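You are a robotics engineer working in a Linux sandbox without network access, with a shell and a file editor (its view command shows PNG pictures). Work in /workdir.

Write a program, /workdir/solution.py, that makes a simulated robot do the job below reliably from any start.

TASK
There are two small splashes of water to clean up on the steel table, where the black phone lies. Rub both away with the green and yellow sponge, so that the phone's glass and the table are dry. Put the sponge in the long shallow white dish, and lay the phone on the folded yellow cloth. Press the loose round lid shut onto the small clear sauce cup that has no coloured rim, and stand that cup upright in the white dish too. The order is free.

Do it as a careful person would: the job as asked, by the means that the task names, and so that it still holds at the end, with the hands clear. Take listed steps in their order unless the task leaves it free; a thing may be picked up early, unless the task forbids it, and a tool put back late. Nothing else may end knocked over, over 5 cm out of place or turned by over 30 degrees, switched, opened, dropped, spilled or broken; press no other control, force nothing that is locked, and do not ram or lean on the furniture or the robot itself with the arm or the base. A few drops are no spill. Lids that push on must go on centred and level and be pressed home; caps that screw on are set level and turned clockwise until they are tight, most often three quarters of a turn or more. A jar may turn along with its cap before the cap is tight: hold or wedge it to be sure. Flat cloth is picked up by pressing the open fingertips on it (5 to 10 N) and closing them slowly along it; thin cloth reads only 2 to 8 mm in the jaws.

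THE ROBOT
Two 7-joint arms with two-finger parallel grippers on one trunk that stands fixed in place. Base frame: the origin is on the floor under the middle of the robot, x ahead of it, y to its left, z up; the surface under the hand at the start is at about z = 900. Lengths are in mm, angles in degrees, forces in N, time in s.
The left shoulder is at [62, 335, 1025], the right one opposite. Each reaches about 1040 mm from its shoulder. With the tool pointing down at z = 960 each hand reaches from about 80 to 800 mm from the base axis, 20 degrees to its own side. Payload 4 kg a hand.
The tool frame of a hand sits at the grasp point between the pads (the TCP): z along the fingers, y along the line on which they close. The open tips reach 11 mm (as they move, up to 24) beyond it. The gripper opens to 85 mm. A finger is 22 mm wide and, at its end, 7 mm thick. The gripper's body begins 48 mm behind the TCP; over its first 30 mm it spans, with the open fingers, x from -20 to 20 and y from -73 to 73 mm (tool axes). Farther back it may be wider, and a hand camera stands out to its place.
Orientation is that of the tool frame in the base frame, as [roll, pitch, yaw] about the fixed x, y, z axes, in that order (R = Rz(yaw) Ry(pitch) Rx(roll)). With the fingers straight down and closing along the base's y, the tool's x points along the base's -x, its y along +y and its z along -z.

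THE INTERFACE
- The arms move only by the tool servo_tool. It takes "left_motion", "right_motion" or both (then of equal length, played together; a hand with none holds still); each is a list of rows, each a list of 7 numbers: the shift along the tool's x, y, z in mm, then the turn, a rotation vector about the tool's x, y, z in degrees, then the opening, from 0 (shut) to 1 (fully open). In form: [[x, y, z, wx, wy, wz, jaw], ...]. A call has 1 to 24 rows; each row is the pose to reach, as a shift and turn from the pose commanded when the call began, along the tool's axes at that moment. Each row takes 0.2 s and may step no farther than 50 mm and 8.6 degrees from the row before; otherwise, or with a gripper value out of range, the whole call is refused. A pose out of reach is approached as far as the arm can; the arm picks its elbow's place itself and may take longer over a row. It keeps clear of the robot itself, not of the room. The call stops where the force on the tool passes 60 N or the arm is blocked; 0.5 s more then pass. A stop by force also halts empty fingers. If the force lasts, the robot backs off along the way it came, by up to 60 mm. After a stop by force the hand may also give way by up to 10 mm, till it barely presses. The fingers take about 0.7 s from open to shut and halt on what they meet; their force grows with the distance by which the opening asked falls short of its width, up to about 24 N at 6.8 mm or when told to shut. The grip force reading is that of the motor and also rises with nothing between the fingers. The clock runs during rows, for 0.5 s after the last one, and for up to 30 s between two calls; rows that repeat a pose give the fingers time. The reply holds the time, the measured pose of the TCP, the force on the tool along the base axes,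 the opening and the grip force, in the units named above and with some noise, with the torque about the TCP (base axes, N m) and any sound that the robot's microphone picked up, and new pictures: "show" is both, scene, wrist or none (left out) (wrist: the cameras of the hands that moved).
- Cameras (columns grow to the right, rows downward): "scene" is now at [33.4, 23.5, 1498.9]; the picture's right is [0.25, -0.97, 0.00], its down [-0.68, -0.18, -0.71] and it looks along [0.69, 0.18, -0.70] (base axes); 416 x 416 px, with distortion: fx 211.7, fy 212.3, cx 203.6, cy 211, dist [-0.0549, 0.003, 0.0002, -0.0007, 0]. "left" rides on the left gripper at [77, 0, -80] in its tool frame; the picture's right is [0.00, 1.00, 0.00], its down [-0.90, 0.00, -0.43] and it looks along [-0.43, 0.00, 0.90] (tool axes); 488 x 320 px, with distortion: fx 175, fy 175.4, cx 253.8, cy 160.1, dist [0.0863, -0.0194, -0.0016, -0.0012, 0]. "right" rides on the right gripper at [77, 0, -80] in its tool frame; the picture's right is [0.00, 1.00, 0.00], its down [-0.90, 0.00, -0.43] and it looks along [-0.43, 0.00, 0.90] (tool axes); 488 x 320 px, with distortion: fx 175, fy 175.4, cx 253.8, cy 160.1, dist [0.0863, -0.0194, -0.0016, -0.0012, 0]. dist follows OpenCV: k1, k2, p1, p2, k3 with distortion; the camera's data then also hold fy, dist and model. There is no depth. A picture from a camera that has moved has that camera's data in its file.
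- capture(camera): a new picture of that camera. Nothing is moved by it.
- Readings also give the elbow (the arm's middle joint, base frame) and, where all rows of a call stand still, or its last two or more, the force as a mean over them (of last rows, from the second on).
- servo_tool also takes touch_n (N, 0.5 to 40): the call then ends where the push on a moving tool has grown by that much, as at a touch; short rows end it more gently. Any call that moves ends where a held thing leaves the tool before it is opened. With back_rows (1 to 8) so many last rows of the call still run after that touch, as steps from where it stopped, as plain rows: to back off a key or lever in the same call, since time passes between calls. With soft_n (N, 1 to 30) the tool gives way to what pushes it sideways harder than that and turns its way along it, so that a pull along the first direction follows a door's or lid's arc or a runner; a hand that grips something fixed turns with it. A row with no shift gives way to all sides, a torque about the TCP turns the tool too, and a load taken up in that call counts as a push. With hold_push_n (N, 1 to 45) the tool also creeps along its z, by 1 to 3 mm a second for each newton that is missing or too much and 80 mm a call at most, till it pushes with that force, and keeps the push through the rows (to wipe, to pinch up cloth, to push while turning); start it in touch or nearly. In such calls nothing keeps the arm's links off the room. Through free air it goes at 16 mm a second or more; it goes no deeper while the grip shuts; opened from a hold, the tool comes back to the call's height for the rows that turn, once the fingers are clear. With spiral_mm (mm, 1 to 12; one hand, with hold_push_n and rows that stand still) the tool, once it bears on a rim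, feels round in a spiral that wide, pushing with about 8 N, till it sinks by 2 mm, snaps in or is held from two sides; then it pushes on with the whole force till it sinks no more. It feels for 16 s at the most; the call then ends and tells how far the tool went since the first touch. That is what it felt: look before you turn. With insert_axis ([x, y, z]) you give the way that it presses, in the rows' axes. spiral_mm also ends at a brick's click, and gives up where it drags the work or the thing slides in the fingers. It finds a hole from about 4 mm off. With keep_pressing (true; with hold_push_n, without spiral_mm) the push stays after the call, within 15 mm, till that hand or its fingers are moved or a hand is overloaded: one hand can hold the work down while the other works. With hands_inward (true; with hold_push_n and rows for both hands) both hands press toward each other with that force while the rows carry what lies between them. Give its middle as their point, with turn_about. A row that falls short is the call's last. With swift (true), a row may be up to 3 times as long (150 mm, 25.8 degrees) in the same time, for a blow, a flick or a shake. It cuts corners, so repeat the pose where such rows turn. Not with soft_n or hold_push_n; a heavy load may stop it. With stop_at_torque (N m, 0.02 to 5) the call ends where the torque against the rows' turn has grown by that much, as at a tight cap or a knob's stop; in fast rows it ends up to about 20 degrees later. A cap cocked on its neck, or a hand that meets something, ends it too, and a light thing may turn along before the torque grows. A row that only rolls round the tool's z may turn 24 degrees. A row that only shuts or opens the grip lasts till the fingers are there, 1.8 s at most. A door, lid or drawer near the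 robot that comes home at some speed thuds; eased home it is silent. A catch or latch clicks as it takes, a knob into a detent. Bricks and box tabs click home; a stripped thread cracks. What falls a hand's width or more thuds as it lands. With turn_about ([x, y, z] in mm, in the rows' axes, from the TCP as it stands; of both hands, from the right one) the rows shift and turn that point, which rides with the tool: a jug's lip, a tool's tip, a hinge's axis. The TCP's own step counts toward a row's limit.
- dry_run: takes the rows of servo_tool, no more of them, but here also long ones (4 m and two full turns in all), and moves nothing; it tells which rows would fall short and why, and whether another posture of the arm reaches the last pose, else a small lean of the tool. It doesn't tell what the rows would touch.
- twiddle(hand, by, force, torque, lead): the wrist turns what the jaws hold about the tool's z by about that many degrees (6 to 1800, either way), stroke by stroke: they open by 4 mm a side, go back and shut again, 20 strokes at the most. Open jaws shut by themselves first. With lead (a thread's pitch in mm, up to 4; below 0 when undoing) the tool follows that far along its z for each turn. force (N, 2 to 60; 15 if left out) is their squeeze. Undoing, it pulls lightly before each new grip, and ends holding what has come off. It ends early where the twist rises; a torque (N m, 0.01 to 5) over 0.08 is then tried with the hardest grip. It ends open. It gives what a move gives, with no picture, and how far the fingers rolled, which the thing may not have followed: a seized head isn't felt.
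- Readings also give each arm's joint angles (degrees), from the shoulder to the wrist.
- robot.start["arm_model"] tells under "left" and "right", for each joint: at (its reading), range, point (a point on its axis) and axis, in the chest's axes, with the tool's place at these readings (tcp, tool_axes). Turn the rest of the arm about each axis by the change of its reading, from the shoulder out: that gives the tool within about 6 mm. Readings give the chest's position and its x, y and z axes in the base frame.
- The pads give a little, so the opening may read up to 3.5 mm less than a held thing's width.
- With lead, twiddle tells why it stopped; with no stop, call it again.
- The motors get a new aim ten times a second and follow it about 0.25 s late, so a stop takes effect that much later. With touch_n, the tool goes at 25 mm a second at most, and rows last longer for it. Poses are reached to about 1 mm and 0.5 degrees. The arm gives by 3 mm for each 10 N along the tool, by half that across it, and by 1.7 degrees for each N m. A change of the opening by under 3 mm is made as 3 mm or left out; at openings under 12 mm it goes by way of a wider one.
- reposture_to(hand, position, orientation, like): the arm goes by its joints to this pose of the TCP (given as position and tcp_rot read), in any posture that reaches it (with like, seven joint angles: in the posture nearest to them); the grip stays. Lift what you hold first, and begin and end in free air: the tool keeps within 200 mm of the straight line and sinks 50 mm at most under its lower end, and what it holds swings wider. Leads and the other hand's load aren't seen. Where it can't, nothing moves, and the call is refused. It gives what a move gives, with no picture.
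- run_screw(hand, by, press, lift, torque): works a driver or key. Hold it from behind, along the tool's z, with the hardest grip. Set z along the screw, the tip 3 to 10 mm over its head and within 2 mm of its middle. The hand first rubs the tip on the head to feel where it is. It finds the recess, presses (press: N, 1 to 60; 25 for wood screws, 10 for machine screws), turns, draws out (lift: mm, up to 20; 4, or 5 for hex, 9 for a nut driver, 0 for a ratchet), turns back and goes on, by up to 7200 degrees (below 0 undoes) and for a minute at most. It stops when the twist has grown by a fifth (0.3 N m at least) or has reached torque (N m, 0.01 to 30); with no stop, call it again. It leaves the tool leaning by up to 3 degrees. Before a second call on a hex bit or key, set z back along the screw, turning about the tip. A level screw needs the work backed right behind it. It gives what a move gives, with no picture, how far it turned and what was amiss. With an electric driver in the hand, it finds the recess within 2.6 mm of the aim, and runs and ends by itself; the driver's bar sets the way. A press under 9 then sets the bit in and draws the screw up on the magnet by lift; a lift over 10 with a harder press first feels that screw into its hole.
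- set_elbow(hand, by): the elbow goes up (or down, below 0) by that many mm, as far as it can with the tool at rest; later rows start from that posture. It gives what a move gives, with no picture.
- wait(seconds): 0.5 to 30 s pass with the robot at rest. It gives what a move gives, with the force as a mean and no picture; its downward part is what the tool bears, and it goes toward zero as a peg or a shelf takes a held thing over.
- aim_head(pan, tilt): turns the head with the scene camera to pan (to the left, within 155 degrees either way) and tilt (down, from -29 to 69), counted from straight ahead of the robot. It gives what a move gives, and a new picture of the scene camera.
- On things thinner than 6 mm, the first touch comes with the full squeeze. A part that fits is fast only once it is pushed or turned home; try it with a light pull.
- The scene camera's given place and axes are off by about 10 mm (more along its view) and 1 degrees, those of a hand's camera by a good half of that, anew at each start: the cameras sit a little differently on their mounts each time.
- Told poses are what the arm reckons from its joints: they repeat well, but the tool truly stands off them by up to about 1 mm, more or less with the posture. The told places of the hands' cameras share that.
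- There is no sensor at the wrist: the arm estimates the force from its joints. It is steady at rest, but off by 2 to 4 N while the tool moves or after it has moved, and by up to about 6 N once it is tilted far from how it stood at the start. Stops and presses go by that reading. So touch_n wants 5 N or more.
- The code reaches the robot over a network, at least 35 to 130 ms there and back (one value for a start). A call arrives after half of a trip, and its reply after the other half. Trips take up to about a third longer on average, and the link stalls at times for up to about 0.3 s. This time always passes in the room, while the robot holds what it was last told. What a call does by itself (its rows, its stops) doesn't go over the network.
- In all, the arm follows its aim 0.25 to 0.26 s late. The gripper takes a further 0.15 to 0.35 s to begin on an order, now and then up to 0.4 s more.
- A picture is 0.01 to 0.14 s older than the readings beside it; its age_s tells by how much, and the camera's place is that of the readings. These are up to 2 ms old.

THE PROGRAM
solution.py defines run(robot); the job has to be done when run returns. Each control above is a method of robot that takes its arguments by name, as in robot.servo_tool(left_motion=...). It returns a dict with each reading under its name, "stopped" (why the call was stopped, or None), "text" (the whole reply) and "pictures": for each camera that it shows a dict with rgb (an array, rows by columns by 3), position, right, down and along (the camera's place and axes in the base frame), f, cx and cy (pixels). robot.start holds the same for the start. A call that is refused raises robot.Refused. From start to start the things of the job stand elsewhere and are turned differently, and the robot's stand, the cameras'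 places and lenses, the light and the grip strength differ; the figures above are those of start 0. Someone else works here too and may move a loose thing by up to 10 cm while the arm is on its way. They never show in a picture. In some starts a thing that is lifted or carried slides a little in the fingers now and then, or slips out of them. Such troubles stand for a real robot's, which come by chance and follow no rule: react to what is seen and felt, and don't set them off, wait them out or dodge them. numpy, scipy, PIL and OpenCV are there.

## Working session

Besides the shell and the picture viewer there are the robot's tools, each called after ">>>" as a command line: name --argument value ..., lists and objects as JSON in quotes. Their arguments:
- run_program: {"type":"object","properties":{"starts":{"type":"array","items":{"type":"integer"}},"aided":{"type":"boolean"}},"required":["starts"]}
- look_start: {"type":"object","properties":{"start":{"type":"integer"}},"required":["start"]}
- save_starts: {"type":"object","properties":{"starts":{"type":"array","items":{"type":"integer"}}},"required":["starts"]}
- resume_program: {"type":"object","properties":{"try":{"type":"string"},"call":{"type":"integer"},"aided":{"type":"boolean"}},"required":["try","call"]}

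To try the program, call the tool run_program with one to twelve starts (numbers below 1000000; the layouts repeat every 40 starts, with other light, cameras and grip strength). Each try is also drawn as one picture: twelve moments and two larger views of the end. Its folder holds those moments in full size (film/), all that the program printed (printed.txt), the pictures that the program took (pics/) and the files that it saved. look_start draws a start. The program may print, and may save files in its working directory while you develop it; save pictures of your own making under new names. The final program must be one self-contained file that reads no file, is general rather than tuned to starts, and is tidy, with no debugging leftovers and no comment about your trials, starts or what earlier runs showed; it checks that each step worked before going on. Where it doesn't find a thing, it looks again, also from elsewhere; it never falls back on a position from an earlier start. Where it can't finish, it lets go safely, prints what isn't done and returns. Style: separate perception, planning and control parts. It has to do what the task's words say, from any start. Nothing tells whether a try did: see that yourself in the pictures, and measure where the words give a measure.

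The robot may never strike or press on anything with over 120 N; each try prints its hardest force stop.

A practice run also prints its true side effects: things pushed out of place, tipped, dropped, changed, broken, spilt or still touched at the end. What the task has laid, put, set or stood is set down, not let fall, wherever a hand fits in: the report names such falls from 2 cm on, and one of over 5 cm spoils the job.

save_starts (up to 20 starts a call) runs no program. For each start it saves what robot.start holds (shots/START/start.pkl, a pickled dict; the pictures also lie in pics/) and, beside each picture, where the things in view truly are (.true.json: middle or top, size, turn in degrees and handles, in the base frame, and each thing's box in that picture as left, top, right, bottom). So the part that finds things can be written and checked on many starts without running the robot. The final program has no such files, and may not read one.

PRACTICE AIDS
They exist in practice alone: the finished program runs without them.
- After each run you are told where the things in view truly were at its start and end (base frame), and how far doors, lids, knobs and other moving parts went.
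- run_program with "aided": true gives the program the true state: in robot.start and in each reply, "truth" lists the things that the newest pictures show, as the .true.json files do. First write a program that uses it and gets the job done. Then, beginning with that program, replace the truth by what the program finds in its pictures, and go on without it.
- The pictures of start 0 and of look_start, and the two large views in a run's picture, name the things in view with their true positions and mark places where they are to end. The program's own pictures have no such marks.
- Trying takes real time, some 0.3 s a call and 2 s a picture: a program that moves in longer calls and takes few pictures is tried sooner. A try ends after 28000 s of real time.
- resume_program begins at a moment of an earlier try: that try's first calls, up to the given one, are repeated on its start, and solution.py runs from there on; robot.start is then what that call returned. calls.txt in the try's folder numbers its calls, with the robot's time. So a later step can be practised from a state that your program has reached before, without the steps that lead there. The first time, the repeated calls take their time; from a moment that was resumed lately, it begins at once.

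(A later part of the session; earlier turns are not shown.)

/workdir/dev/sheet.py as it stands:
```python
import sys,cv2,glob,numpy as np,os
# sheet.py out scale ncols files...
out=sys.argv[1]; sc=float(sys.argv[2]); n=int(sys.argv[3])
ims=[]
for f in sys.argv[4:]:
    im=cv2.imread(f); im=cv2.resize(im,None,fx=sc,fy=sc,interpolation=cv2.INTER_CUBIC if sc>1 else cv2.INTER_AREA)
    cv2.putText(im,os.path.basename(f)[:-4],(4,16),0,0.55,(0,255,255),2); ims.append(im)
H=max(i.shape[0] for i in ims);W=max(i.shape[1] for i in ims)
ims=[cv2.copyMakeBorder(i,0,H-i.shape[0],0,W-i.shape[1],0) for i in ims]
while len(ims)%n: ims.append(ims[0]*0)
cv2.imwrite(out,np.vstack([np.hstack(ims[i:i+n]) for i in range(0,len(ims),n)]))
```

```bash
    points = at_height(thing.outline(8.0)[0], thing.base + 1)
    return min([gap(other, points) for other in scene.solids(thing.shape)
                if other.base + other.shape.height > thing.base + 1] + [100.0])


def onto_cup(scene):
    cup = scene[CUP]
    return Goal([(0.0, place) for place in turned(Thing(LID, cup.xy, 0.0, cup.base + LID_SEAT))])


def into_dish(scene, shape):
    """The cup goes to the end away from the water, which leaves the nearer end for the sponge."""
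    dish, places = scene[DISH], []
    away = np.sign(direction(dish.yaw) @ (dish.xy - scene[PHONE].xy))
    for along in (-70, -58, -40, -20, 20, 40, 58, 70):
        middle = Thing(shape, dish.xy + along * direction(dish.yaw), dish.yaw, dish.base + DISH_FLOOR)
        for place in turned(middle):
            room = body_room(scene, place)
            drawback = max(0.0, 14 - room) / 3
            if shape is SHUT_CUP:
                drawback += 0.5 * (along * away < 0) + max(0.0, 58 - abs(along)) / 4
            if room > 4:
                places.append((drawback, place))
    return Goal(places)


def onto_cloth(scene):
    cloth = scene[CLOTH]
    shifts = [np.zeros(2)] + [15 * direction(angle) for angle in range(0, 360, 60)]
    return Goal([(np.linalg.norm(shift) / 8, place) for shift in shifts for place in
                 turned(Thing(PHONE, cloth.xy + shift, cloth.yaw, cloth.base + CLOTH.height))])


def onto_water(scene, surface):
    sponge = Thing(SPONGE, surface.xy, 0.0, surface.base + surface.shape.height)
    return Goal([(max(0.0, STROKE - body_room(scene, place)) / 20, place) for place in turned(sponge)],
                spare=STROKE - 10)


def onto_table(scene, thing):
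    """Free spots, best those near the thing that both hands reach with ease."""
    spots = Grid(WORK_AREA, 30.0).xy.reshape(-1, 2)
    room = np.min([other.distance(spots) - 30 for other in scene.things.values()
                   if other.shape is not thing.shape] + [scene.table.room(spots)], axis=0)
    farthest = np.max([np.linalg.norm(spots - shoulder[:2], axis=1) for shoulder in SHOULDERS.values()], axis=0)
    drawbacks = (np.maximum(0, farthest - 650) / 30 + np.linalg.norm(spots - thing.xy, axis=1) / 200
                 + np.maximum(0, thing.shape.radius + 20 - room) / 4)
    return Goal([(drawbacks[index], place) for index in np.argsort(drawbacks)[:15]
                 for place in turned(Thing(thing.shape, spots[index]), 30)])


def plan_pick(scene, thing, goals):
    """The hold and the hand's pose for a thing that serve the most goals best, or None."""
    best = NEVER, None
    for hand in SHOULDERS:
        for lean in LEANS:
            hold = central_hold(thing.shape, hand, lean)
            ways = Goal([(0.0, way) for way in turned(thing, 15 if thing.shape.round else 180)])
            cost, way = ways.best(scene, hold)
            if way is not None:
                cost += ((lean - 24) / 12) ** 2
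                cost += sum(min(goal.best(scene, hold)[0], 100 / rank) for rank, goal in enumerate(goals, 1))
                if cost < best[0]:
                    best = cost, (hold, untwisted(hand, hold.pose(way)))
    return best[1]


def plan_pull(scene, thing):
    """For a flat thing out of reach: a hand, its pose hooked behind it, and the pull; or None."""
    best = NEVER, None
    for distance in (60.0, 90.0, 120.0, 160.0):
        for way in turned(thing, 180):
            pull = -distance * direction(way.yaw - 90)
            passing = [replace(thing, xy=thing.xy + part * pull) for part in (0.3, 0.6, 1.0)]
            if min(body_room(scene, place) for place in passing) < 5 or not plan_pick(scene, passing[-1], []):
                continue
            for hand in SHOULDERS:
                for lean in LEANS[1:]:
                    ahead, down = fingertip(FULL_OPENING, lean)
                    behind = thing.shape.half_width + 14
                    hook = Hold(thing.shape, hand, lean, np.array([ahead - behind, 0.0]), down + 2.5, 90.0)
                    cost = hand_cost(scene, hook, way) + lean / 20 + abs(distance - 100) / 50
                    if cost < best[0]:
                        best = cost, (hand, untwisted(hand, hook.pose(way)), pull * (1 + 12 / distance))
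    return best[1]


def carry_level(scene, thing, place):
    """How high a thing's base has to pass on the straight way to a place."""
    way = np.linspace(thing.xy, place.xy, 30)
    tops = [other.base + other.shape.height for other in scene.solids(thing.shape)
            if other.distance(way).min() < max(thing.shape.radius, 55) + 20]
    return max([TABLE + LIFT] + [top + (16 if thing.shape is SPONGE else 10) for top in tops])


def plan_lookouts(scene, hold, view, target, place):
    """Places for a held thing, over the table and near its goal, that bring a target into view."""
    here = hold.thing(Pose(view.tcp, place.yaw - hold.turn, hold.lean))
    options = []
    for shift in [np.zeros(2)] + [far * direction(angle) for far in (60, 90, 130, 170)
                                  for angle in range(0, 360, 30)]:
        spot = replace(place, xy=place.xy + shift, base=max(here.base, TABLE + LIFT))
        pose = hold.pose(spot)
        if reach_cost(hold.hand, pose) < NEVER:
            detour = np.linalg.norm(spot.xy - here.xy) + 2 * np.linalg.norm(shift)
            risk = max(0.0, hold.shape.radius + 10 - scene.table.room(spot.xy))
            options.append((detour / 1200 + risk / 40 - view.share_seen(target, pose), spot))
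    chosen = []
    for _, spot in sorted(options, key=lambda entry: entry[0]):
        if all(np.linalg.norm(spot.xy - other.xy) > 55 for other in chosen):
            chosen.append(spot)
    return chosen[:3]


def camera_over(hand, xy, height, heading):
    """The pose that has the hand camera over a spot, or leaning out toward it if that is far."""
    for lean in (CAMERA_LEAN, 32.0, 40.0):
        pose = Pose(at_height(xy, TABLE + height), heading, lean)
        pose = pose.shifted(-pose.axes @ CAMERA_IN_TOOL)
        if np.linalg.norm(wrist(hand, pose)) < REACH[1]:
            break
    return untwisted(hand, within_reach(hand, pose))


def nearer_hand(xy):
    return min(SHOULDERS, key=lambda hand: np.linalg.norm(SHOULDERS[hand][:2] - xy))


def plan_views(hand, thing):
    """Poses for close looks at a thing, from above and then from either side."""
    along, height = arm_direction(hand, thing.xy), 150 + 0.7 * thing.shape.radius + thing.base - TABLE
    return [camera_over(hand, thing.xy - 15 * direction(along) + aside * direction(along + 90),
                        height + abs(aside) / 2, along - aside / 3) for aside in (0.0, 55.0, -55.0)]


def plan_survey(hand):
    """Poses that together show the table; their headings differ, to reveal the camera's mount."""
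    spots = {"right": ((450, -170, -10), (640, -190, -25), (700, -30, 30), (560, 20, 75), (420, 0, 25)),
             "left": ((430, 380, 10), (600, 330, 30), (690, 120, -25), (540, 60, -75), (400, 170, -20))}
    return [camera_over(hand, (x, y), 330.0, heading) for x, y, heading in spots[hand]]


def parking(hand):
    return Pose(np.array([340.0, 1.45 * SHOULDERS[hand][1], 1200.0]), 0.0, 0.0)


def plan_travel(hand, start, end):
    """Waypoints for an empty hand: over the clutter, unless the way is short."""
    if np.linalg.norm((end.xyz - start.xyz)[:2]) < 130 and abs(end.heading - start.heading) < 45:
        level = max(start.xyz[2], end.xyz[2])
    else:
        level = max(start.xyz[2], end.xyz[2], TABLE + 150)
    return [within_reach(hand, pose.shifted((level - pose.xyz[2]) * UP)) for pose in (start, end)] + [end]


E
cat > src/40_control.py <<'E'
# ======================================================================================
# Control
# ======================================================================================

class Arm:
    """One arm with its gripper and camera."""

    def __init__(self, robot, hand):
        self.robot, self.hand = robot, hand
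        roll = robot.start[f"{hand}_joint angles"][6] * (1 if hand == "right" else -1)
        self.pose = Pose(np.zeros(3), arm_direction(hand, robot.start[f"{hand}_position"]) + roll, 0.0)
        self.asked = FULL_OPENING
        self._read(robot.start)

    def _read(self, reply):
        self.tool = Rotation.from_euler("xyz", reply[f"{self.hand}_tcp_rot"], degrees=True).as_matrix()
        heading = self.pose.heading + wrap(bearing(self.tool[:, 1]) + 90 - self.pose.heading)
        lean = bearing((-self.tool[2, 2], self.tool[:2, 2] @ direction(heading)))
        self.pose = Pose(np.array(reply[f"{self.hand}_position"], float), heading, lean)
        self.force = np.array(reply[f"{self.hand}_force"], float)
        self.opening = reply[f"{self.hand}_opening"]
        self.snapped = "snap" in reply["text"] or "click" in reply["text"]

    def _send(self, steps, **options):
        """Run rows of (shift in the base frame, turn in the tool's); why they stopped, or None."""
        rows = [[*map(float, shift @ self.tool), *map(float, turn), self.asked / FULL_OPENING]
                for shift, turn in steps]
        reply = self.robot.servo_tool(**{f"{self.hand}_motion": rows}, **options)
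        self._read(reply)
        return reply["stopped"]

    def _follow(self, waypoints, step, **options):
        poses, last = [], self.pose
        for pose in waypoints:
            turn = abs(pose.heading - last.heading) + abs(pose.lean - last.lean)
            count = math.ceil(max(np.linalg.norm(pose.xyz - last.xyz) / step, turn / min(7.0, 2 + step / 6)))
            poses += [last.toward(pose, (index + 1) / count) for index in range(count)]
            last = pose
        for first in range(0, len(poses), 22):
            stopped = self._send([(pose.xyz - self.pose.xyz,
                                   Rotation.from_matrix(self.tool.T @ pose.axes).as_rotvec(degrees=True))
                                  for pose in poses[first:first + 22]], **options)
            if stopped:
                return stopped
        return None

    def move(self, *waypoints, step=38.0):
        """Go through free air, by at most `step` in each row."""
        stopped = self._follow(waypoints, step)
        if stopped or np.linalg.norm(self.pose.xyz - waypoints[-1].xyz) > 15:
            raise Trouble(f"the {self.hand} arm did not arrive ({stopped or 'out of reach'})")

    def feel(self, pose, force, step=2.0):
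        """Go slowly toward a pose; whether something was touched on the way."""
        return self._stopped_by_touch(self._follow([pose], step, touch_n=force))

    def nudge(self, shifts, **options):
        """Shift the aim of a hand that is in touch with something; whether it met resistance."""
        return self._stopped_by_touch(self._send([(shift, np.zeros(3)) for shift in shifts], **options))

    def _stopped_by_touch(self, stopped):
        if stopped and "touch" not in stopped:
            raise Trouble(f"the {self.hand} arm stopped ({stopped})")
        return bool(stopped)

    def grip(self, opening):
        self.asked = opening
        self._send([(np.zeros(3), np.zeros(3))] * 2)

    def look(self, mount):
        picture = self.robot.capture(camera=self.hand)["pictures"][self.hand]
        return View(self.hand, picture, self.pose.xyz, self.tool, self.opening, mount)


E
cat > src/50_task.py <<'E'
# ======================================================================================
# The job
# ======================================================================================

HOVER = 70.0        # a hand looks at what it will take from this far back
SNAP_FORCE = 19.0   # the most that a lid in the fingers is pressed with
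WET = 0.9
ROUNDS = 14


class Hands:
    """The skills that the job is made of.  One arm works while the other stands aside."""

    def __init__(self, robot):
        self.arms = {hand: Arm(robot, hand) for hand in SHOULDERS}
        self.scene = Scene()
        self.arm = None
        self.hold = None

    def park(self, arm):
        arm.move(*plan_travel(arm.hand, arm.pose, parking(arm.hand)))

    def travel(self, hand, pose):
        if self.arm not in (None, self.arms[hand]):
            self.park(self.arm)
        self.arm = self.arms[hand]
        self.arm.move(*plan_travel(hand, self.arm.pose, pose))

    def look(self):
        """A view from the working hand, which also shows how a held thing sits in it."""
        view = self.arm.look(self.scene.mounts[self.arm.hand])
        if self.hold is not None:
            hold = see_hold(view, self.hold, self.arm.pose)
            if hold is None or self.arm.opening < self.arm.asked + 1.0:
                raise Trouble(f"the {self.hold.shape.name} is not in the hand")
            self.hold = hold
        return view

    def views_from(self, hand, poses):
        views = []
        for pose in poses:
            self.travel(hand, pose)
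            views.append(self.look())
        return views

    def survey_views(self):
        return [view for hand in ("left", "right") for view in self.views_from(hand, plan_survey(hand))]

    def inspect(self, shape):
        """Look closely at a thing, from up to three sides; whether it was found."""
        hand = nearer_hand(self.scene[shape].xy)
        return any(self.scene.update(self.views_from(hand, [pose]), shape)
                   for pose in plan_views(hand, self.scene[shape]))

    def held(self):
        return self.hold.thing(self.arm.pose)

    def pick(self, shape, goals):
        """Take a thing with the hand and the lean that suit its goals, and lift it."""
        hold, pose = self.line_up(shape, goals)
        arm, grip, thing = self.arm, GRIPS[shape], self.scene[shape]
        if arm.feel(pose.backed(8), 8.0, step=5.0) or arm.feel(pose, 8.0):
            raise Trouble(f"the fingers met something on their way to the {shape.name}")
        seen = match_near([self.look()], thing, 15.0, 1.5, turn=6.0)
        if seen.score < shape.least_score or seen.apart(thing) > 6:
            raise Trouble(f"the {shape.name} is no longer between the fingers")
        arm.grip(grip.squeeze)
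        if not max(grip.squeeze + 1.0, grip.width - 4) < arm.opening < grip.width + 4:
            raise Trouble(f"the fingers closed to {arm.opening} mm on the {shape.name}")
        self.hold = hold
        self.carry(thing)
        return self.look()

    def line_up(self, shape, goals):
        """Bring a hand over a thing until a look from there confirms the planned hold."""
        for _ in range(5):
            thing = self.scene[shape]
            plan = plan_pick(self.scene, thing, goals)
            if plan is None:
                self.pull_closer(shape)
                continue
            hold, pose = plan
            self.travel(hold.hand, pose.backed(HOVER))
            if not (self.scene.update([self.look()], shape) or self.inspect(shape)):
                raise Trouble(f"the {shape.name} is not where it was")
            seen = self.scene[shape]
            if seen.apart(thing) < 8 and self.arm.hand == hold.hand:
                turn = 0.0 if shape.round else wrap(seen.yaw - pose.heading, 180)
                pose = hold.pose(replace(seen, yaw=pose.heading + turn))
                self.arm.move(pose.backed(HOVER - 25))
                return hold, pose
        raise Trouble(f"no hand gets a hold on the {shape.name}")

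    def pull_closer(self, shape):
        """Hook the open fingers behind a thing that is out of reach and slide it nearer."""
        for _ in range(3):
            thing = self.scene[shape]
            plan = plan_pull(self.scene, thing)
            if plan is None:
                break
            hand, pose, pull = plan
            self.travel(hand, pose.backed(HOVER + 20))
            if self.scene.update([self.look()], shape) and self.scene[shape].apart(thing) < 4:
                self.arm.move(pose.backed(30))
                if self.arm.feel(pose.backed(8), 8.0, step=5.0) or self.arm.feel(pose, 8.0):
                    break
                end = pose.shifted(at_height(pull, 0.0))
                self.arm.move(end, step=10.0)
                self.arm.move(end.shifted(at_height(-0.08 * pull, 0.0)), end.shifted(HOVER * UP), step=15.0)
                self.scene.things[shape] = replace(thing, xy=thing.xy + pull)
                self.inspect(shape)
                return
        raise Trouble(f"the {shape.name} is out of reach")

    def carry(self, place):
        """Bring the held thing over a place, as low as the things on the way allow."""
        hand, here = self.hold.hand, self.held()
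        level = max(carry_level(self.scene, here, place), place.base + 10)
        over = untwisted(hand, self.hold.pose(replace(place, base=level)))
        if np.linalg.norm(place.xy - here.xy) < 5 and here.base < level - 10:
            over = replace(over, heading=self.arm.pose.heading)
        raised = replace(self.arm.pose, lean=self.hold.lean).shifted(max(0.0, level - here.base) * UP)
        self.arm.move(within_reach(hand, raised), step=10.0)
        self.arm.move(over.shifted(max(0.0, here.base - level) * UP), over, step=24.0)

    def sight(self, view, shape, place):
        """With a thing in the hand, look for another near the place where the held one will go."""
        for spot in plan_lookouts(self.scene, self.hold, view, self.scene[shape], place):
            self.carry(spot)
            view = self.look()
            if self.scene.update([view], shape):
                return view
        raise Trouble(f"the {shape.name} is not where it was")

    def bring(self, target, make_goal):
        """Carry the held thing over the best place that a target offers; None if out of reach."""
        view = self.look()
        for _ in range(3):
            place = make_goal().best(self.scene, self.hold)[1]
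            if place is None:
                return None
            before = self.scene[target]
            view = self.sight(view, target, place)
            if self.scene[target].apart(before) < 25:
                break
        place = make_goal().best(self.scene, self.hold)[1]
        if place is not None:
            self.carry(place)
            self.look()
            self.carry(place)
        return place

    def lower(self, place, spare=8.0):
        """Lower the held thing on to a place; how far over it the touch came, or None."""
        pose = untwisted(self.hold.hand, self.hold.pose(place))
        if not (self.arm.feel(pose.shifted(9 * UP), 6.0, step=5.0)
                or self.arm.feel(pose.shifted(-spare * UP), 5.0, step=1.2)):
            return None
        return self.held().base - place.base

    def release(self):
        thing = self.held()
        self.arm.grip(FULL_OPENING)
        self.hold = None
        self.scene.things[thing.shape] = replace(thing, base=self.scene.level(thing.shape, thing.xy))
        self.arm.move(self.arm.pose.backed(HOVER), step=12.0)

    def set_down(self, place):
        touch = self.lower(place, 12.0)
        if touch is None or touch > 8:
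            raise Trouble(f"the {place.shape.name} did not come to rest at the expected height")
        self.release()

    def set_aside(self):
        """Put the held thing on a free spot of the table, where either hand can take it."""
        place = onto_table(self.scene, self.held()).best(self.scene, self.hold)[1]
        if place is None:
            raise Trouble(f"there is no free spot for the {self.hold.shape.name}")
        self.carry(place)
        self.set_down(place)

    def deliver(self, target, make_goal):
        """Set the held thing down on its target, or aside for the other hand if that is too far."""
        shape = self.hold.shape
        place = self.bring(target, make_goal)
        if place is None:
            self.set_aside()
        else:
            self.set_down(place)
        if not (self.scene.update([self.look()], shape) or self.inspect(shape)):
            raise Trouble(f"the {shape.name} is not where it was put")

    def let_go(self):
        """Free the working hand after trouble, without letting anything fall."""
        arm = self.arm
        if arm is None:
            return
        if self.hold is not None and arm.opening > arm.asked + 1.0:
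            try:
                self.set_aside()
                return
            except (Trouble, arm.robot.Refused):
                arm.feel(arm.pose.shifted((TABLE - 5 - self.held().base) * UP), 5.0)
        self.hold = None
        arm.grip(FULL_OPENING)
        arm.move(arm.pose.backed(HOVER), step=12.0)


class Job(Hands):
    """The steps of the job, each chosen from what the scene shows to be still undone."""

    def __init__(self, robot):
        super().__init__(robot)
        self.wet = [PHONE, SPLASH]
        self.checked = False

    def begin(self):
        for arm in self.arms.values():
            arm.move(replace(arm.pose, xyz=at_height(arm.pose.xyz[:2], 1200.0)), parking(arm.hand))
        views = self.survey_views()
        self.scene.first_survey(views)
        for shape in (LID, CUP):
            self.confirm(views, shape)

    def confirm(self, views, shape):
        """Check a faint thing from close by, and try the next likeliest places if it isn't there."""
        refuted = []
        for _ in range(4):
            if self.inspect(shape):
                return
            refuted.append(self.scene[shape])
            self.scene.things[shape] = self.scene.match(views, shape, refuted=refuted)
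        del self.scene.things[shape]

    def rests_on(self, shape, holder):
        thing = self.scene.things.get(shape)
        return thing is not None and self.scene.support(shape, thing.xy) is holder

    def undone(self):
        """What is still to do, in words, with the step that does it."""
        steps = [("the lid is not on the cup", self.shut_cup, SHUT_CUP not in self.scene.things),
                 ("the cup is not in the dish", self.stow_cup, not self.rests_on(SHUT_CUP, DISH)),
                 ("the water is not wiped up", self.wipe_up, bool(self.wet)),
                 ("the sponge is not in the dish", self.wipe_up, not self.rests_on(SPONGE, DISH)),
                 ("the phone is not on the cloth", self.stow_phone, not self.rests_on(PHONE, CLOTH)),
                 ("the result is not checked", self.check, not self.checked)]
        return [(words, step) for words, step, open_ in steps if open_]

    def shut_cup(self):
        self.pick(LID, [onto_cup(self.scene)])
        self.fit_lid()

    def fit_lid(self):
        place = self.bring(CUP, lambda: onto_cup(self.scene))
        if place is None:
            self.set_aside()
            return
        touch = self.lower(place, 5.0)
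        if touch is None or touch > 3.5:
            raise Trouble("the lid did not sit down level on the cup")
        rest = self.arm.force[2] - 5.0
        for _ in range(10):
            self.arm.nudge([-step * UP for step in (0.8, 1.6, 2.4)])
            if self.arm.snapped or self.arm.force[2] - rest > SNAP_FORCE:
                break
        self.arm.nudge([step * UP for step in np.linspace(2, 10, 5)])
        self.hold = replace(self.hold, shape=SHUT_CUP, rise=self.hold.rise + LID_SEAT)
        del self.scene.things[LID], self.scene.things[CUP]
        self.release()

    def stow_cup(self):
        self.pick(SHUT_CUP, [into_dish(self.scene, SHUT_CUP)])
        self.deliver(DISH, lambda: into_dish(self.scene, SHUT_CUP))

    def wipe_up(self):
        scene = self.scene
        self.pick(SPONGE, [onto_water(scene, scene[shape]) for shape in self.wet] + [into_dish(scene, SPONGE)])
        for shape in list(self.wet):
            if self.rub_phone() if shape is PHONE else self.rub_table():
                self.wet.remove(shape)
        if self.wet:
            self.set_aside()
        else:
            self.deliver(DISH, lambda: into_dish(scene, SPONGE))

    def rub(self, place, ease, along, across):
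        """Press the sponge on a place, ease off by so much, and rub round in an ellipse."""
        if self.lower(place, 12.0) is None:
            raise Trouble("the sponge did not meet the surface")
        self.arm.nudge([ease * UP])
        angles = np.arange(1, 25) * 30.0
        sizes = np.minimum(1, np.minimum(angles, angles[::-1] - 30) / 120)
        for _ in range(2):
            self.arm.nudge([at_height(size * direction(angle) @ [along, across], 0.0)
                            for angle, size in zip(angles, sizes)])
        self.carry(self.held())

    def rub_table(self):
        place = onto_water(self.scene, self.scene[SPLASH]).best(self.scene, self.hold)[1]
        if place is None:
            return False
        for along, across in ((20, 20), (25, STROKE), (STROKE, 12)):
            self.carry(place)
            self.rub(place, 0.0, along * direction(place.yaw), across * direction(place.yaw + 90))
            self.look()
        return True

    def rub_phone(self):
        for ease in (4.0, 2.5):
            place = self.bring(PHONE, lambda: onto_water(self.scene, self.scene[PHONE]))
            if place is None:
                return False
            yaw = self.scene[PHONE].yaw
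            self.rub(place, ease, 32 * direction(yaw), 10 * direction(yaw + 90))
        return True

    def check_dry(self, shape):
        hand = nearer_hand(self.scene[shape].xy)
        views = self.views_from(hand, plan_views(hand, self.scene[shape]))
        if shape is PHONE and not self.scene.update(views, PHONE):
            raise Trouble("the phone is not where it was")
        if wet_spot(views, self.scene[shape]).score > WET:
            self.wet.append(shape)

    def stow_phone(self):
        for shape in (SPLASH, PHONE):
            self.check_dry(shape)
        if not self.wet:
            self.pick(PHONE, [onto_cloth(self.scene)])
            self.deliver(CLOTH, lambda: onto_cloth(self.scene))

    def check(self):
        for shape in (CLOTH, PHONE, DISH, SHUT_CUP, SPONGE):
            if not self.inspect(shape):
                raise Trouble(f"the {shape.name} is not where it was")
        self.checked = True

    def recover(self):
        self.let_go()
        views = self.survey_views()
        small = (SHUT_CUP,) if SHUT_CUP in self.scene.things else (LID, CUP)
        self.scene.survey(views, (CLOTH, DISH, SPONGE, PHONE) + small)
        for shape in small:
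            self.confirm(views, shape)


def run(robot):
    job = Job(robot)
    job.begin()
    troubled = False
    for _ in range(ROUNDS):
        try:
            if troubled:
                job.recover()
            troubled = False
            if not job.undone():
                break
            job.undone()[0][1]()
        except (Trouble, robot.Refused) as trouble:
            print(f"Trouble: {trouble}.")
            troubled = True
    if troubled:
        job.let_go()
    job.park(job.arm)
    for words, _ in job.undone():
        print(f"Not done: {words}.")
E
cat > dev/hook.py <<'E'


# ---------------- development hook (not part of the final file) ----------------
import pickle, traceback, sys, time as _time
np.set_printoptions(suppress=True, linewidth=200, precision=1)
_LOG = []; _TXT = open('trace.txt', 'w'); _TRUTH = {}
_NAMES = {'sponge':'sponge','phone':'mobile phone','dish':'ladle rest','lid':'sauce cup lid','cup':'sauce cup','cloth':'folded cleaning cloth','shut cup':'sauce cup lid'}
_state = {'n': 0, 't': 0, 'ctx': []}
def _say(*a):
    print(f"{_state['n']:3d} {_state['t']:6.1f}", '  ' * len(_state['ctx']), *a, file=_TXT, flush=True)
def _desc(th):
    if th is None: return 'None'
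    s = f"{th.shape.name} {th.xy} yaw {th.yaw:.0f} base {th.base:.1f} s={th.score:.2f}"
    t = _TRUTH.get(_NAMES.get(th.shape.name))
    if t: s += f" err {th.xy - t['centre'][:2]} z {t['centre'][2]} tilt {t.get('tilt')}"
    return s
class _Robot:
    def __init__(s, r): s.r = r; s.start = r.start; s.Refused = r.Refused
    def __getattr__(s, name):
        def call(**kw):
            rep = getattr(s.r, name)(**kw); _state['n'] += 1
            if rep.get('time') is not None: _state['t'] = rep['time']
            for t in rep.get('truth', []) or []:
                if 'centre' in t:
                    o = _TRUTH.get(t['name'])
                    if o and np.linalg.norm(np.array(o['centre']) - t['centre']) > 3 and t['name'] in _NAMES.values():
                        _say('   truth moved', t['name'], o['centre'], '->', t['centre'], t.get('tilt', ''))
                    _TRUTH[t['name']] = t
            s.last = rep
            if name == 'servo_tool':
                h = 'left' if 'left_motion' in kw else 'right'
                ex = [l for l in rep['text'].split('\n') if l and not l.startswith(('left', 'right', 'chest', 'head', 'time'))]
                if ex or rep['stopped'] or 'touch_n' in kw or _state['ctx'][-1:] in (['fit_lid'], ['rub'], ['press_lid']):
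                    _say('.', h[0], np.array(rep[h + '_position']), 'F', np.array(rep[h + '_force']), 'w', rep[h + '_opening'], rep['stopped'] or '', [e[:150] for e in ex if not e.lower().startswith('stopped')] or '')
            return rep
        return call
_look = Arm.look
def _logged_look(self, mount):
    v = _look(self, mount); rep = self.robot.last
    pic = dict(rep['pictures'][self.hand]); del pic['rgb']
    _LOG.append(dict(n=_state['n'], hand=self.hand, pic=pic, pose=(self.pose.xyz, self.pose.heading, self.pose.lean), tool=self.tool, opening=self.opening, mount=mount, ctx=list(_state['ctx']), truth=dict(_TRUTH)))
    return v
Arm.look = _logged_look
def _wrap(owner, name, show=None):
    f = owner[name] if isinstance(owner, dict) else getattr(owner, name, None)
    if f is None: return
    def g(*a, **k):
        if show is None: _say(name, *[x.name if isinstance(x, Shape) else _desc(x) if isinstance(x, Thing) else '' for x in a[1:]])
        _state['ctx'].append(name)
        try: r = f(*a, **k)
        except Exception as e:
            if not getattr(e, 'told', 0): _say('!!', repr(e)); e.told = 1
            raise
        finally: _state['ctx'].pop()
        if show: _say(name, '->', show(r, *a))
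        return r
    if isinstance(owner, dict): owner[name] = g
    else: setattr(owner, name, g)
for _n in 'begin shut_cup fit_lid press_lid stow_cup wipe_up rub rub_table rub_phone check_dry stow_phone check recover pick pull_closer sight set_aside set_down let_go inspect'.split(): _wrap(Job, _n)
_wrap(Job, 'lower', lambda r, *a: r if r is None else round(r, 1))
_wrap(Scene, 'match', lambda r, *a: _desc(r))
_wrap(Scene, 'first_survey', lambda r, s, v: f"{s.mounts} " + ' | '.join(_desc(t) for t in s.things.values()))
_wrap(globals(), 'see_hold', lambda r, v, h, p: r and f"off {r.offset} turn {r.turn:.1f} w {v.opening} " + _desc(r.thing(p)))
_wrap(globals(), 'wet_spot', lambda r, v, s: s.shape.name + ' ' + _desc(r))
_wrap(Job, 'line_up', lambda r, *a: f"{r[0].hand} lean {r[0].lean} heading {r[1].heading:.0f} stretch {np.linalg.norm(wrist(r[0].hand, r[1])):.0f}")
_run = run
def run(robot):
    t0 = _time.process_time()
    try: _run(_Robot(robot))
    except Exception: _say(traceback.format_exc()); print('CRASH', traceback.format_exc()[-400:])
    _say('end, cpu', round(_time.process_time() - t0))
    pickle.dump(_LOG, open('log.pkl', 'wb'))
E
cat > dev/build.sh <<'E'
#!/bin/bash
cd /workdir; cat src/*.py > solution.py
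[ "$1" = final ] || cat dev/hook.py >> solution.py
python -c "import ast;ast.parse(open('solution.py').read())"; wc -l solution.py
E
chmod +x dev/build.sh
python - <<'E'
import pickle,numpy as np
for i in range(40):
    s=pickle.load(open(f'/workdir/shots/{i}/start.pkl','rb'))
    if i==0: print(s.keys(), s['pictures']['left'].keys())
    o=[]
    for h,sy,sg in(('left',335,-1),('right',-335,1)):
        p=s[h+'_position']; az=np.degrees(np.arctan2(p[1]-sy,p[0]-62)); o.append((np.round(p).tolist(),round(az+sg*s[h+'_joint angles'][6]),s[h+'_tcp_rot']))
    if i%6==0 or abs(o[0][1]+180)>25 or abs(o[1][1]-180)>25: print(i,o)
E
sed -i 's/"green", 0.2, 0.40)/"green", 0.2, 0.50)/; s/"dark", 0.25, 0.40)/"dark", 0.25, 0.50)/; s/"cream", 0.15, 0.35)/"cream", 0.15, 0.42)/; s/1.0, "light", -1.0, 0.35)/1.0, "light", -1.0, 0.50)/; s/-1.0, 0.22, flare/-1.0, 0.45, flare/; s/34.0, "light", -1.0, 0.35)/34.0, "light", -1.0, 0.45)/' src/10_model.py; grep -n "= Shape" src/10_model.py; dev/build.sh
```

```text
dict_keys(['stopped', 'text', 'time', 'left_position', 'left_tcp_rot', 'left_force', 'left_ft_torque', 'left_opening', 'left_gripper_force', 'left_joint angles', 'left_elbow', 'right_position', 'right_tcp_rot', 'right_force', 'right_ft_torque', 'right_opening', 'right_gripper_force', 'right_joint angles', 'right_elbow', 'chest position', 'chest axes', 'head pan, tilt', 'pictures', 'arm_model']) dict_keys(['position', 'right', 'down', 'along', 'f', 'cx', 'cy', 'fy', 'dist', 'model', 'age_s', 'rgb'])
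0 [([348.0, 144.0, 1188.0], -180, [180.0, 0.0, -180.0]), ([439.0, -137.0, 1138.0], 172, [180.0, 0.0, 180.0])]
6 [([400.0, 226.0, 1172.0], -178, [179.9, 0.1, 179.9]), ([352.0, -132.0, 1208.0], 181, [179.9, 0.0, -180.0])]
12 [([351.0, 133.0, 1200.0], -180, [-179.9, 0.1, 179.9]), ([333.0, -175.0, 1183.0], 181, [179.9, 0.0, 179.9])]
18 [([432.0, 160.0, 1140.0], -172, [-179.9, 0.1, -180.0]), ([339.0, -165.0, 1179.0], 181, [179.9, 0.0, 179.8])]
24 [([439.0, 137.0, 1116.0], -173, [-180.0, 0.0, -180.0]), ([333.0, -176.0, 1221.0], 181, [179.9, 0.0, -180.0])]
30 [([329.0, 184.0, 1218.0], -181, [180.0, 0.0, -180.0]), ([369.0, -72.0, 1173.0], 181, [180.0, 0.0, -180.0])]
34 [([391.0, 241.0, 1172.0], -150, [-180.0, 0.0, -180.0]), ([360.0, -109.0, 1147.0], 181, [179.9, 0.0, -179.9])]
36 [([414.0, 199.0, 1115.0], -172, [179.9, -0.2, 179.8]), ([430.0, -165.0, 1138.0], 172, [180.0, -0.1, 179.9])]
58:SPONGE = Shape("sponge", 45.0, 31.0, 7.0, 32.0, 32.0, 32.0, "green", 0.2, 0.50)
59:PHONE = Shape("phone", 77.5, 36.5, 9.0, 9.0, 8.0, 1.0, "dark", 0.25, 0.50)
60:DISH = Shape("dish", 130.5, 65.5, 10.0, 25.0, 24.5, 24.5, "cream", 0.15, 0.42)
61:CLOTH = Shape("cloth", 83.0, 83.0, 8.0, 20.0, 14.0, 14.0, "yellow", 0.7, 0.35)
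62:LID = Shape("lid", 37.5, 37.5, 37.5, 9.5, 8.0, 1.0, "light", -1.0, 0.50)
63:CUP = Shape("cup", 29.0, 29.0, 29.0, 39.0, 1.5, 38.5, "light", -1.0, 0.45, flare=5.5)
64:SHUT_CUP = Shape("shut cup", 37.5, 37.5, 37.5, 42.5, 41.0, 34.0, "light", -1.0, 0.45)
65:SPLASH = Shape("splash", 40.0, 40.0, 40.0, 0.0, 0.5, 0.5, "wet", -1.0, 0.15)
1398 solution.py
```

>>> run_program --starts '[5]' --aided true

```text
start 5: the program ran to its end; ended at 237 s after 115 calls; force stops 0; side effects: sauce cup/cap is still touched; picture: runs/012_start5/film.png
truly, at the start (base frame, mm): sponge middle [435.0, -34.0, 916.0]; ladle rest top [523.0, 186.0, 904.0], turned -176.0 degrees; sauce cup middle [671.0, 6.0, 920.0], turned -1.0 degrees; ladle rest middle [523.0, 186.0, 912.0], turned -176.0 degrees; mobile phone middle [750.0, -194.0, 904.0], turned -64.0 degrees; folded cleaning cloth middle [730.0, 155.0, 910.0], turned -90.0 degrees; lid side flap middle [590.0, -332.0, 933.0], turned to 15.7 degrees (shut 104.0, open 0.0); lid side flap middle [824.0, 275.0, 1016.0], turned to -0.0 degrees (shut 101.0, open 0.0); sauce cup lid middle [780.0, -20.0, 905.0], turned -90.0 degrees; rice meal box middle [735.0, 395.0, 929.0], turned -88.0 degrees
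truly, at the end (base frame, mm): sponge middle [435.0, -34.0, 916.0]; ladle rest top [523.0, 186.0, 904.0], turned -176.0 degrees; sauce cup middle [574.0, 8.0, 920.0], turned -1.0 degrees; ladle rest middle [523.0, 186.0, 912.0], turned -176.0 degrees; mobile phone middle [750.0, -194.0, 904.0], turned -64.0 degrees; folded cleaning cloth middle [730.0, 155.0, 910.0], turned -90.0 degrees; sauce cup lid middle [669.0, -91.0, 905.0], turned -90.0 degrees; lid side flap middle [590.0, -332.0, 933.0], turned to 15.7 degrees (shut 104.0, open 0.0); bag of plastic spoons middle [1018.0, -74.0, 945.0], turned -90.0 degrees; lid side flap middle [795.0, -413.0, 964.0], turned to 1.9 degrees (shut 104.0, open 0.0); cutlery tray middle [1018.0, -124.0, 950.0], turned -90.0 degrees; bag of plastic spoons middle [1018.0, -174.0, 945.0], turned -90.0 degrees; bag of plastic spoons middle [1018.0, 27.0, 945.0], turned -90.0 degrees; box lid middle [565.0, -444.0, 916.0], turned to 7.8 degrees (shut 98.0, open 0.0); fried-chicken box middle [649.0, -465.0, 987.0], turned 80.0 degrees; bag of plastic spoons middle [1018.0, -275.0, 945.0], turned -90.0 degrees
truly, parts that move: lid side flap turns from 104 (shut) to 0 (open) degrees: 15.7 at the start, 15.7 to 15.7 on the way, 15.7 at the end; lid side flap turns from 101 (shut) to 0 (open) degrees: -0 at the start, -0 to -0 on the way, -0 at the end; lid side flap turns from 104 (shut) to 0 (open) degrees: 15.7 at the start, 15.7 to 15.7 on the way, 15.7 at the end; box lid turns from 98 (shut) to 0 (open) degrees: 98.4 at the start, 98.4 to 98.4 on the way, 98.4 at the end; box lid turns from 98 (shut) to 0 (open) degrees: 7.8 at the start, 7.8 to 7.8 on the way, 7.8 at the end; box lid turns from 98 (shut) to 0 (open) degrees: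 9.8 at the start, 9.8 to 9.8 on the way, 9.8 at the end; lid side flap turns from 104 (shut) to 0 (open) degrees: 1.3 at the start, 1.3 to 1.3 on the way, 1.3 at the end; corner tab turns from 89 (shut) to 0 (open) degrees: 0 at the start, 0 to 0 on the way, 0 at the end
the force on the tool changed by as much as was asked; the commanded pose now lies on the row's line, as far along as the tool got).
Trouble: the right arm stopped (stopped in row 3 (right hand): the force on the tool changed by as much as was asked; the commanded pose now lies on the row's line, as far along as the tool got).
Trouble: the right arm stopped (stopped in row 3 (right hand): the force on the tool changed by as much as was asked; the commanded pose now lies on the row's line, as far along as the tool got).
Trouble: the right arm stopped (stopped in row 3 (right hand): the force on the tool changed by as much as was asked; the commanded pose now lies on the row's line, as far along as the tool got).
Trouble: the right arm stopped (stopped in row 3 (right hand): the force on the tool changed by as much as was asked; the commanded pose now lies on the row's line, as far along as the tool got).
Trouble: the right arm stopped (stopped in row 4 (right hand): the force on the tool changed by as much as was asked; the commanded pose now lies on the row's line, as far along as the tool got).
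Trouble: the right arm stopped (stopped in row 3 (right hand): the force on the tool changed by as much as was asked; the commanded pose now lies on the row's line, as far along as the tool got).
Trouble: the right arm stopped (stopped in row 3 (right hand): the force on the tool changed by as much as was asked; the commanded pose now lies on the row's line, as far along as the tool got).
Trouble: the right arm stopped (stopped in row 3 (right hand): the force on the tool changed by as much as was asked; the commanded pose now lies on the row's line, as far along as the tool got).
Trouble: the right arm stopped (stopped in row 3 (right hand): the force on the tool changed by as much as was asked; the commanded pose now lies on the row's line, as far along as the tool got).
Trouble: the right arm stopped (stopped in row 3 (right hand): the force on the tool changed by as much as was asked; the commanded pose now lies on the row's line, as far along as the tool got).
CRASH )
           ~~~~~~~~~~~~~~~~~~~~~~^^^^^^^^^^^^^^^^^^^^^^^^^^^^^^^^^^^^^^^^^^^
  File "solution.py", line 949, in _stopped_by_touch
    raise Trouble(f"the {self.hand} arm stopped ({stopped})")
<run_path>.Trouble: the right arm stopped (stopped in row 3 (right hand): the force on the tool changed by as much as was asked; the commanded pose now lies on the row's line, as far along as the tool got)
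```

```bash
cd /workdir; head -50 runs/012_start5/trace.txt | cut -c1-330; wc -l src/*.py
```

```text
  0    0.0  begin
 25   43.4      match -> cloth [729.4 161.8] yaw 2 base 900.0 s=0.83 err [-0.6  6.8] z 910.0 tilt 0
 25   43.4      match -> sponge [439.6 -35.9] yaw 144 base 900.0 s=0.72 err [ 4.6 -1.9] z 916.0 tilt None
 25   43.4      match -> phone [ 756.3 -195.9] yaw 26 base 900.0 s=0.83 err [ 6.3 -1.9] z 904.0 tilt 0
 25   43.4      match -> dish [520.6 185.7] yaw 94 base 900.0 s=0.69 err [-2.4 -0.3] z 912.0 tilt 0
 25   43.4      match -> lid [780.5 -19.6] yaw 0 base 900.0 s=0.88 err [0.5 0.4] z 905.0 tilt 0
 25   43.4      match -> cup [671.2   6.7] yaw -0 base 900.0 s=0.66 err [0.2 0.7] z 920.0 tilt 0
 25   43.4    first_survey -> {'left': array([ 2.9, -2.9, -8.1, -0.4,  0.3,  0.3]), 'right': array([-2.8,  2.5,  0.5, -0.1, -0.3,  0.4])} cloth [726.7 158.7] yaw 1 base 900.0 s=0.48 err [-3.3  3.7] z 910.0 tilt 0 | sponge [436.  -33.7] yaw 143 base 900.0 s=0.88 err [1.  0.3] z 916.0 tilt None | phone [ 750.2 -193.5] yaw 26 base 
 25   43.4    inspect lid
 27   77.9      match -> lid [780. -20.] yaw 0 base 900.0 s=0.91 err [ 0. -0.] z 905.0 tilt 0
 27   77.9    inspect cup
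 29   88.3         truth moved sauce cup [671.0, 6.0, 920.0] -> [610.0, 7.0, 920.0] 0
 30   88.3      match -> cup [607.9   6.9] yaw -0 base 900.0 s=0.66 err [-0.1 -0.1] z 920.0 tilt 0
 30   88.3  shut_cup
 30   88.3    pick lid 
 31   94.6           truth moved sauce cup [608.0, 7.0, 920.0] -> [574.0, 8.0, 920.0] 0
 33   99.7        match -> lid [779.9 -20. ] yaw -0 base 900.0 s=0.91 err [-0.1 -0. ] z 905.0 tilt 0
 34  101.6      line_up -> right lean 31.0 heading 30 stretch 646
 35  103.8      . r [777.3 -20.7 924.3] F [0.9 0.9 0.4] w 85.3  
 36  105.3      . r [780.5 -20.1 918.2] F [0.5 0.2 1.9] w 85.3  
 39  108.8         truth moved sauce cup lid [780.0, -20.0, 905.0] -> [780.0, -20.0, 939.0] 0
 41  109.7      see_hold -> off [0.4 0.1] turn 0.0 w 77.7 lid [781.2 -19.8] yaw 30 base 934.3 s=1.00 err [0.2 0.2] z 938.0 tilt 1
 41  109.7    fit_lid
 42  109.7      see_hold -> off [0.4 0.1] turn 0.0 w 77.7 lid [781.2 -19.8] yaw 30 base 934.3 s=1.00 err [0.2 0.2] z 938.0 tilt 1
 42  109.7      sight  cup lid [607.9   6.9] yaw 30 base 933.0 s=1.00 err [-173.1   26.9] z 938.0 tilt 1
 43  111.1           truth moved sauce cup lid [781.0, -20.0, 938.0] -> [781.0, -20.0, 953.0] 1
 44  113.8           truth moved sauce cup lid [781.0, -20.0, 953.0] -> [563.0, -72.0, 953.0] 0
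 45  113.8        see_hold -> None
 45  113.8        !! Trouble('the lid is not in the hand')
 45  113.8  recover
 45  113.8    let_go
 45  113.8      set_aside
 47  116.6           truth moved sauce cup lid [563.0, -72.0, 953.0] -> [670.0, -91.0, 953.0] 1
 47  116.6        set_down lid [670. -90.] yaw 30 base 900.0 s=1.00 err [0. 1.] z 953.0 tilt 1
 48  118.9               truth moved sauce cup lid [670.0, -91.0, 953.0] -> [670.0, -91.0, 912.0] 0
 48  118.9            . r [669.8 -90.6 926.2] F [ 1.1 -0.2  1.4] w 77.7  
 49  121.8               truth moved sauce cup lid [670.0, -91.0, 912.0] -> [670.0, -91.0, 905.0] 0
 49  121.8            . r [669.8 -90.6 918.6] F [0.7 2.1 2. ] w 77.7 stopped in row 12 (right hand): the force on the tool changed by as much as was asked; the commanded pose now lies on the row's line, as far along as the tool got 
 49  121.8            !! Trouble("the right arm stopped (stopped in row 12 (right hand): the force on the tool changed by as much as was asked; the commanded pose now lies on the row's line, as far along as the tool got)")
 50  123.2      . r [669.9 -90.6 918.6] F [0.3 1.9 1.4] w 77.7 stopped in row 3 (right hand): the force on the tool changed by as much as was asked; the commanded pose now lies on the row's line, as far along as the tool got 
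 50  123.2      !! Trouble("the right arm stopped (stopped in row 3 (right hand): the force on the tool changed by as much as was asked; the commanded pose now lies on the row's line, as far along as the tool got)")
 50  123.2  recover
 50  123.2    let_go
 50  123.2      set_aside
 51  124.6           truth moved sauce cup lid [670.0, -91.0, 905.0] -> [670.0, -91.0, 939.0] 0
 52  125.5        set_down lid [670. -90.] yaw 30 base 900.0 s=1.00 err [0. 1.] z 939.0 tilt 0
 53  127.4               truth moved sauce cup lid [670.0, -91.0, 939.0] -> [669.0, -91.0, 913.0] 0
 53  127.4            . r [669.3 -90.3 926.8] F [-0.1  0.8  1.3] w 77.7  
 54  130.6               truth moved sauce cup lid [669.0, -91.0, 913.0] -> [670.0, -90.0, 905.0] 0
 54  130.6            . r [670.1 -90.1 918.4] F [0.8 0.4 1.1] w 77.7 stopped in row 13 (right hand): the force on the tool changed by as much as was asked; the commanded pose now lies on the row's line, as far along as the tool got 
  185 src/10_model.py
  421 src/20_perception.py
  280 src/30_planning.py
   74 src/40_control.py
  366 src/50_task.py
 1326 total
```

```bash
cd /workdir; ls runs/012_start5/pics | tr '\n' ' '; python dev/sheet.py dev/v.png 1 3 $(ls runs/012_start5/pics/0[2-4]*.png | tail -n 7)
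```

```text
000_left.json 000_left.png 000_right.json 000_right.png 000_scene.json 000_scene.png 008_left.json 008_left.png 011_left.json 011_left.png 013_left.json 013_left.png 016_left.json 016_left.png 018_left.json 018_left.png 022_right.json 022_right.png 025_right.json 025_right.png 027_right.json 027_right.png 030_right.json 030_right.png 032_right.json 032_right.png 035_right.json 035_right.png 040_left.json 040_left.png 045_right.json 045_right.png 050_right.json 050_right.png 054_right.json 054_right.png 055_right.json 055_right.png 059_right.json 059_right.png 
```

View /workdir/dev/v.png

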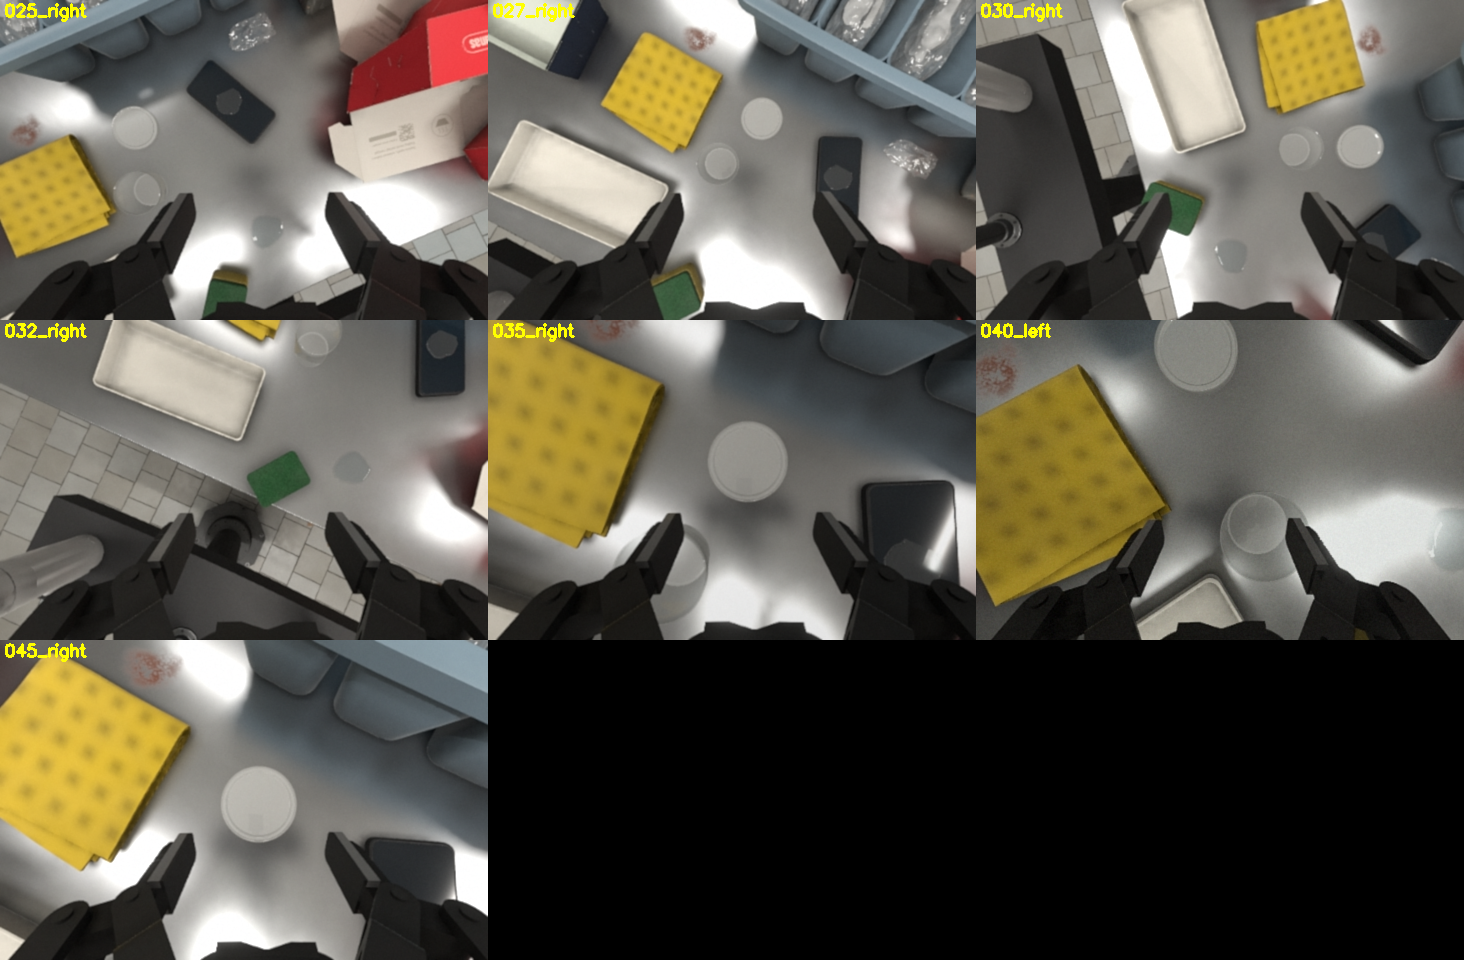

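```bash
cd /workdir; python dev/sheet.py dev/v.png 1 3 runs/012_start5/pics/05{0,4,9}*.png
```

```text
(no output)
```

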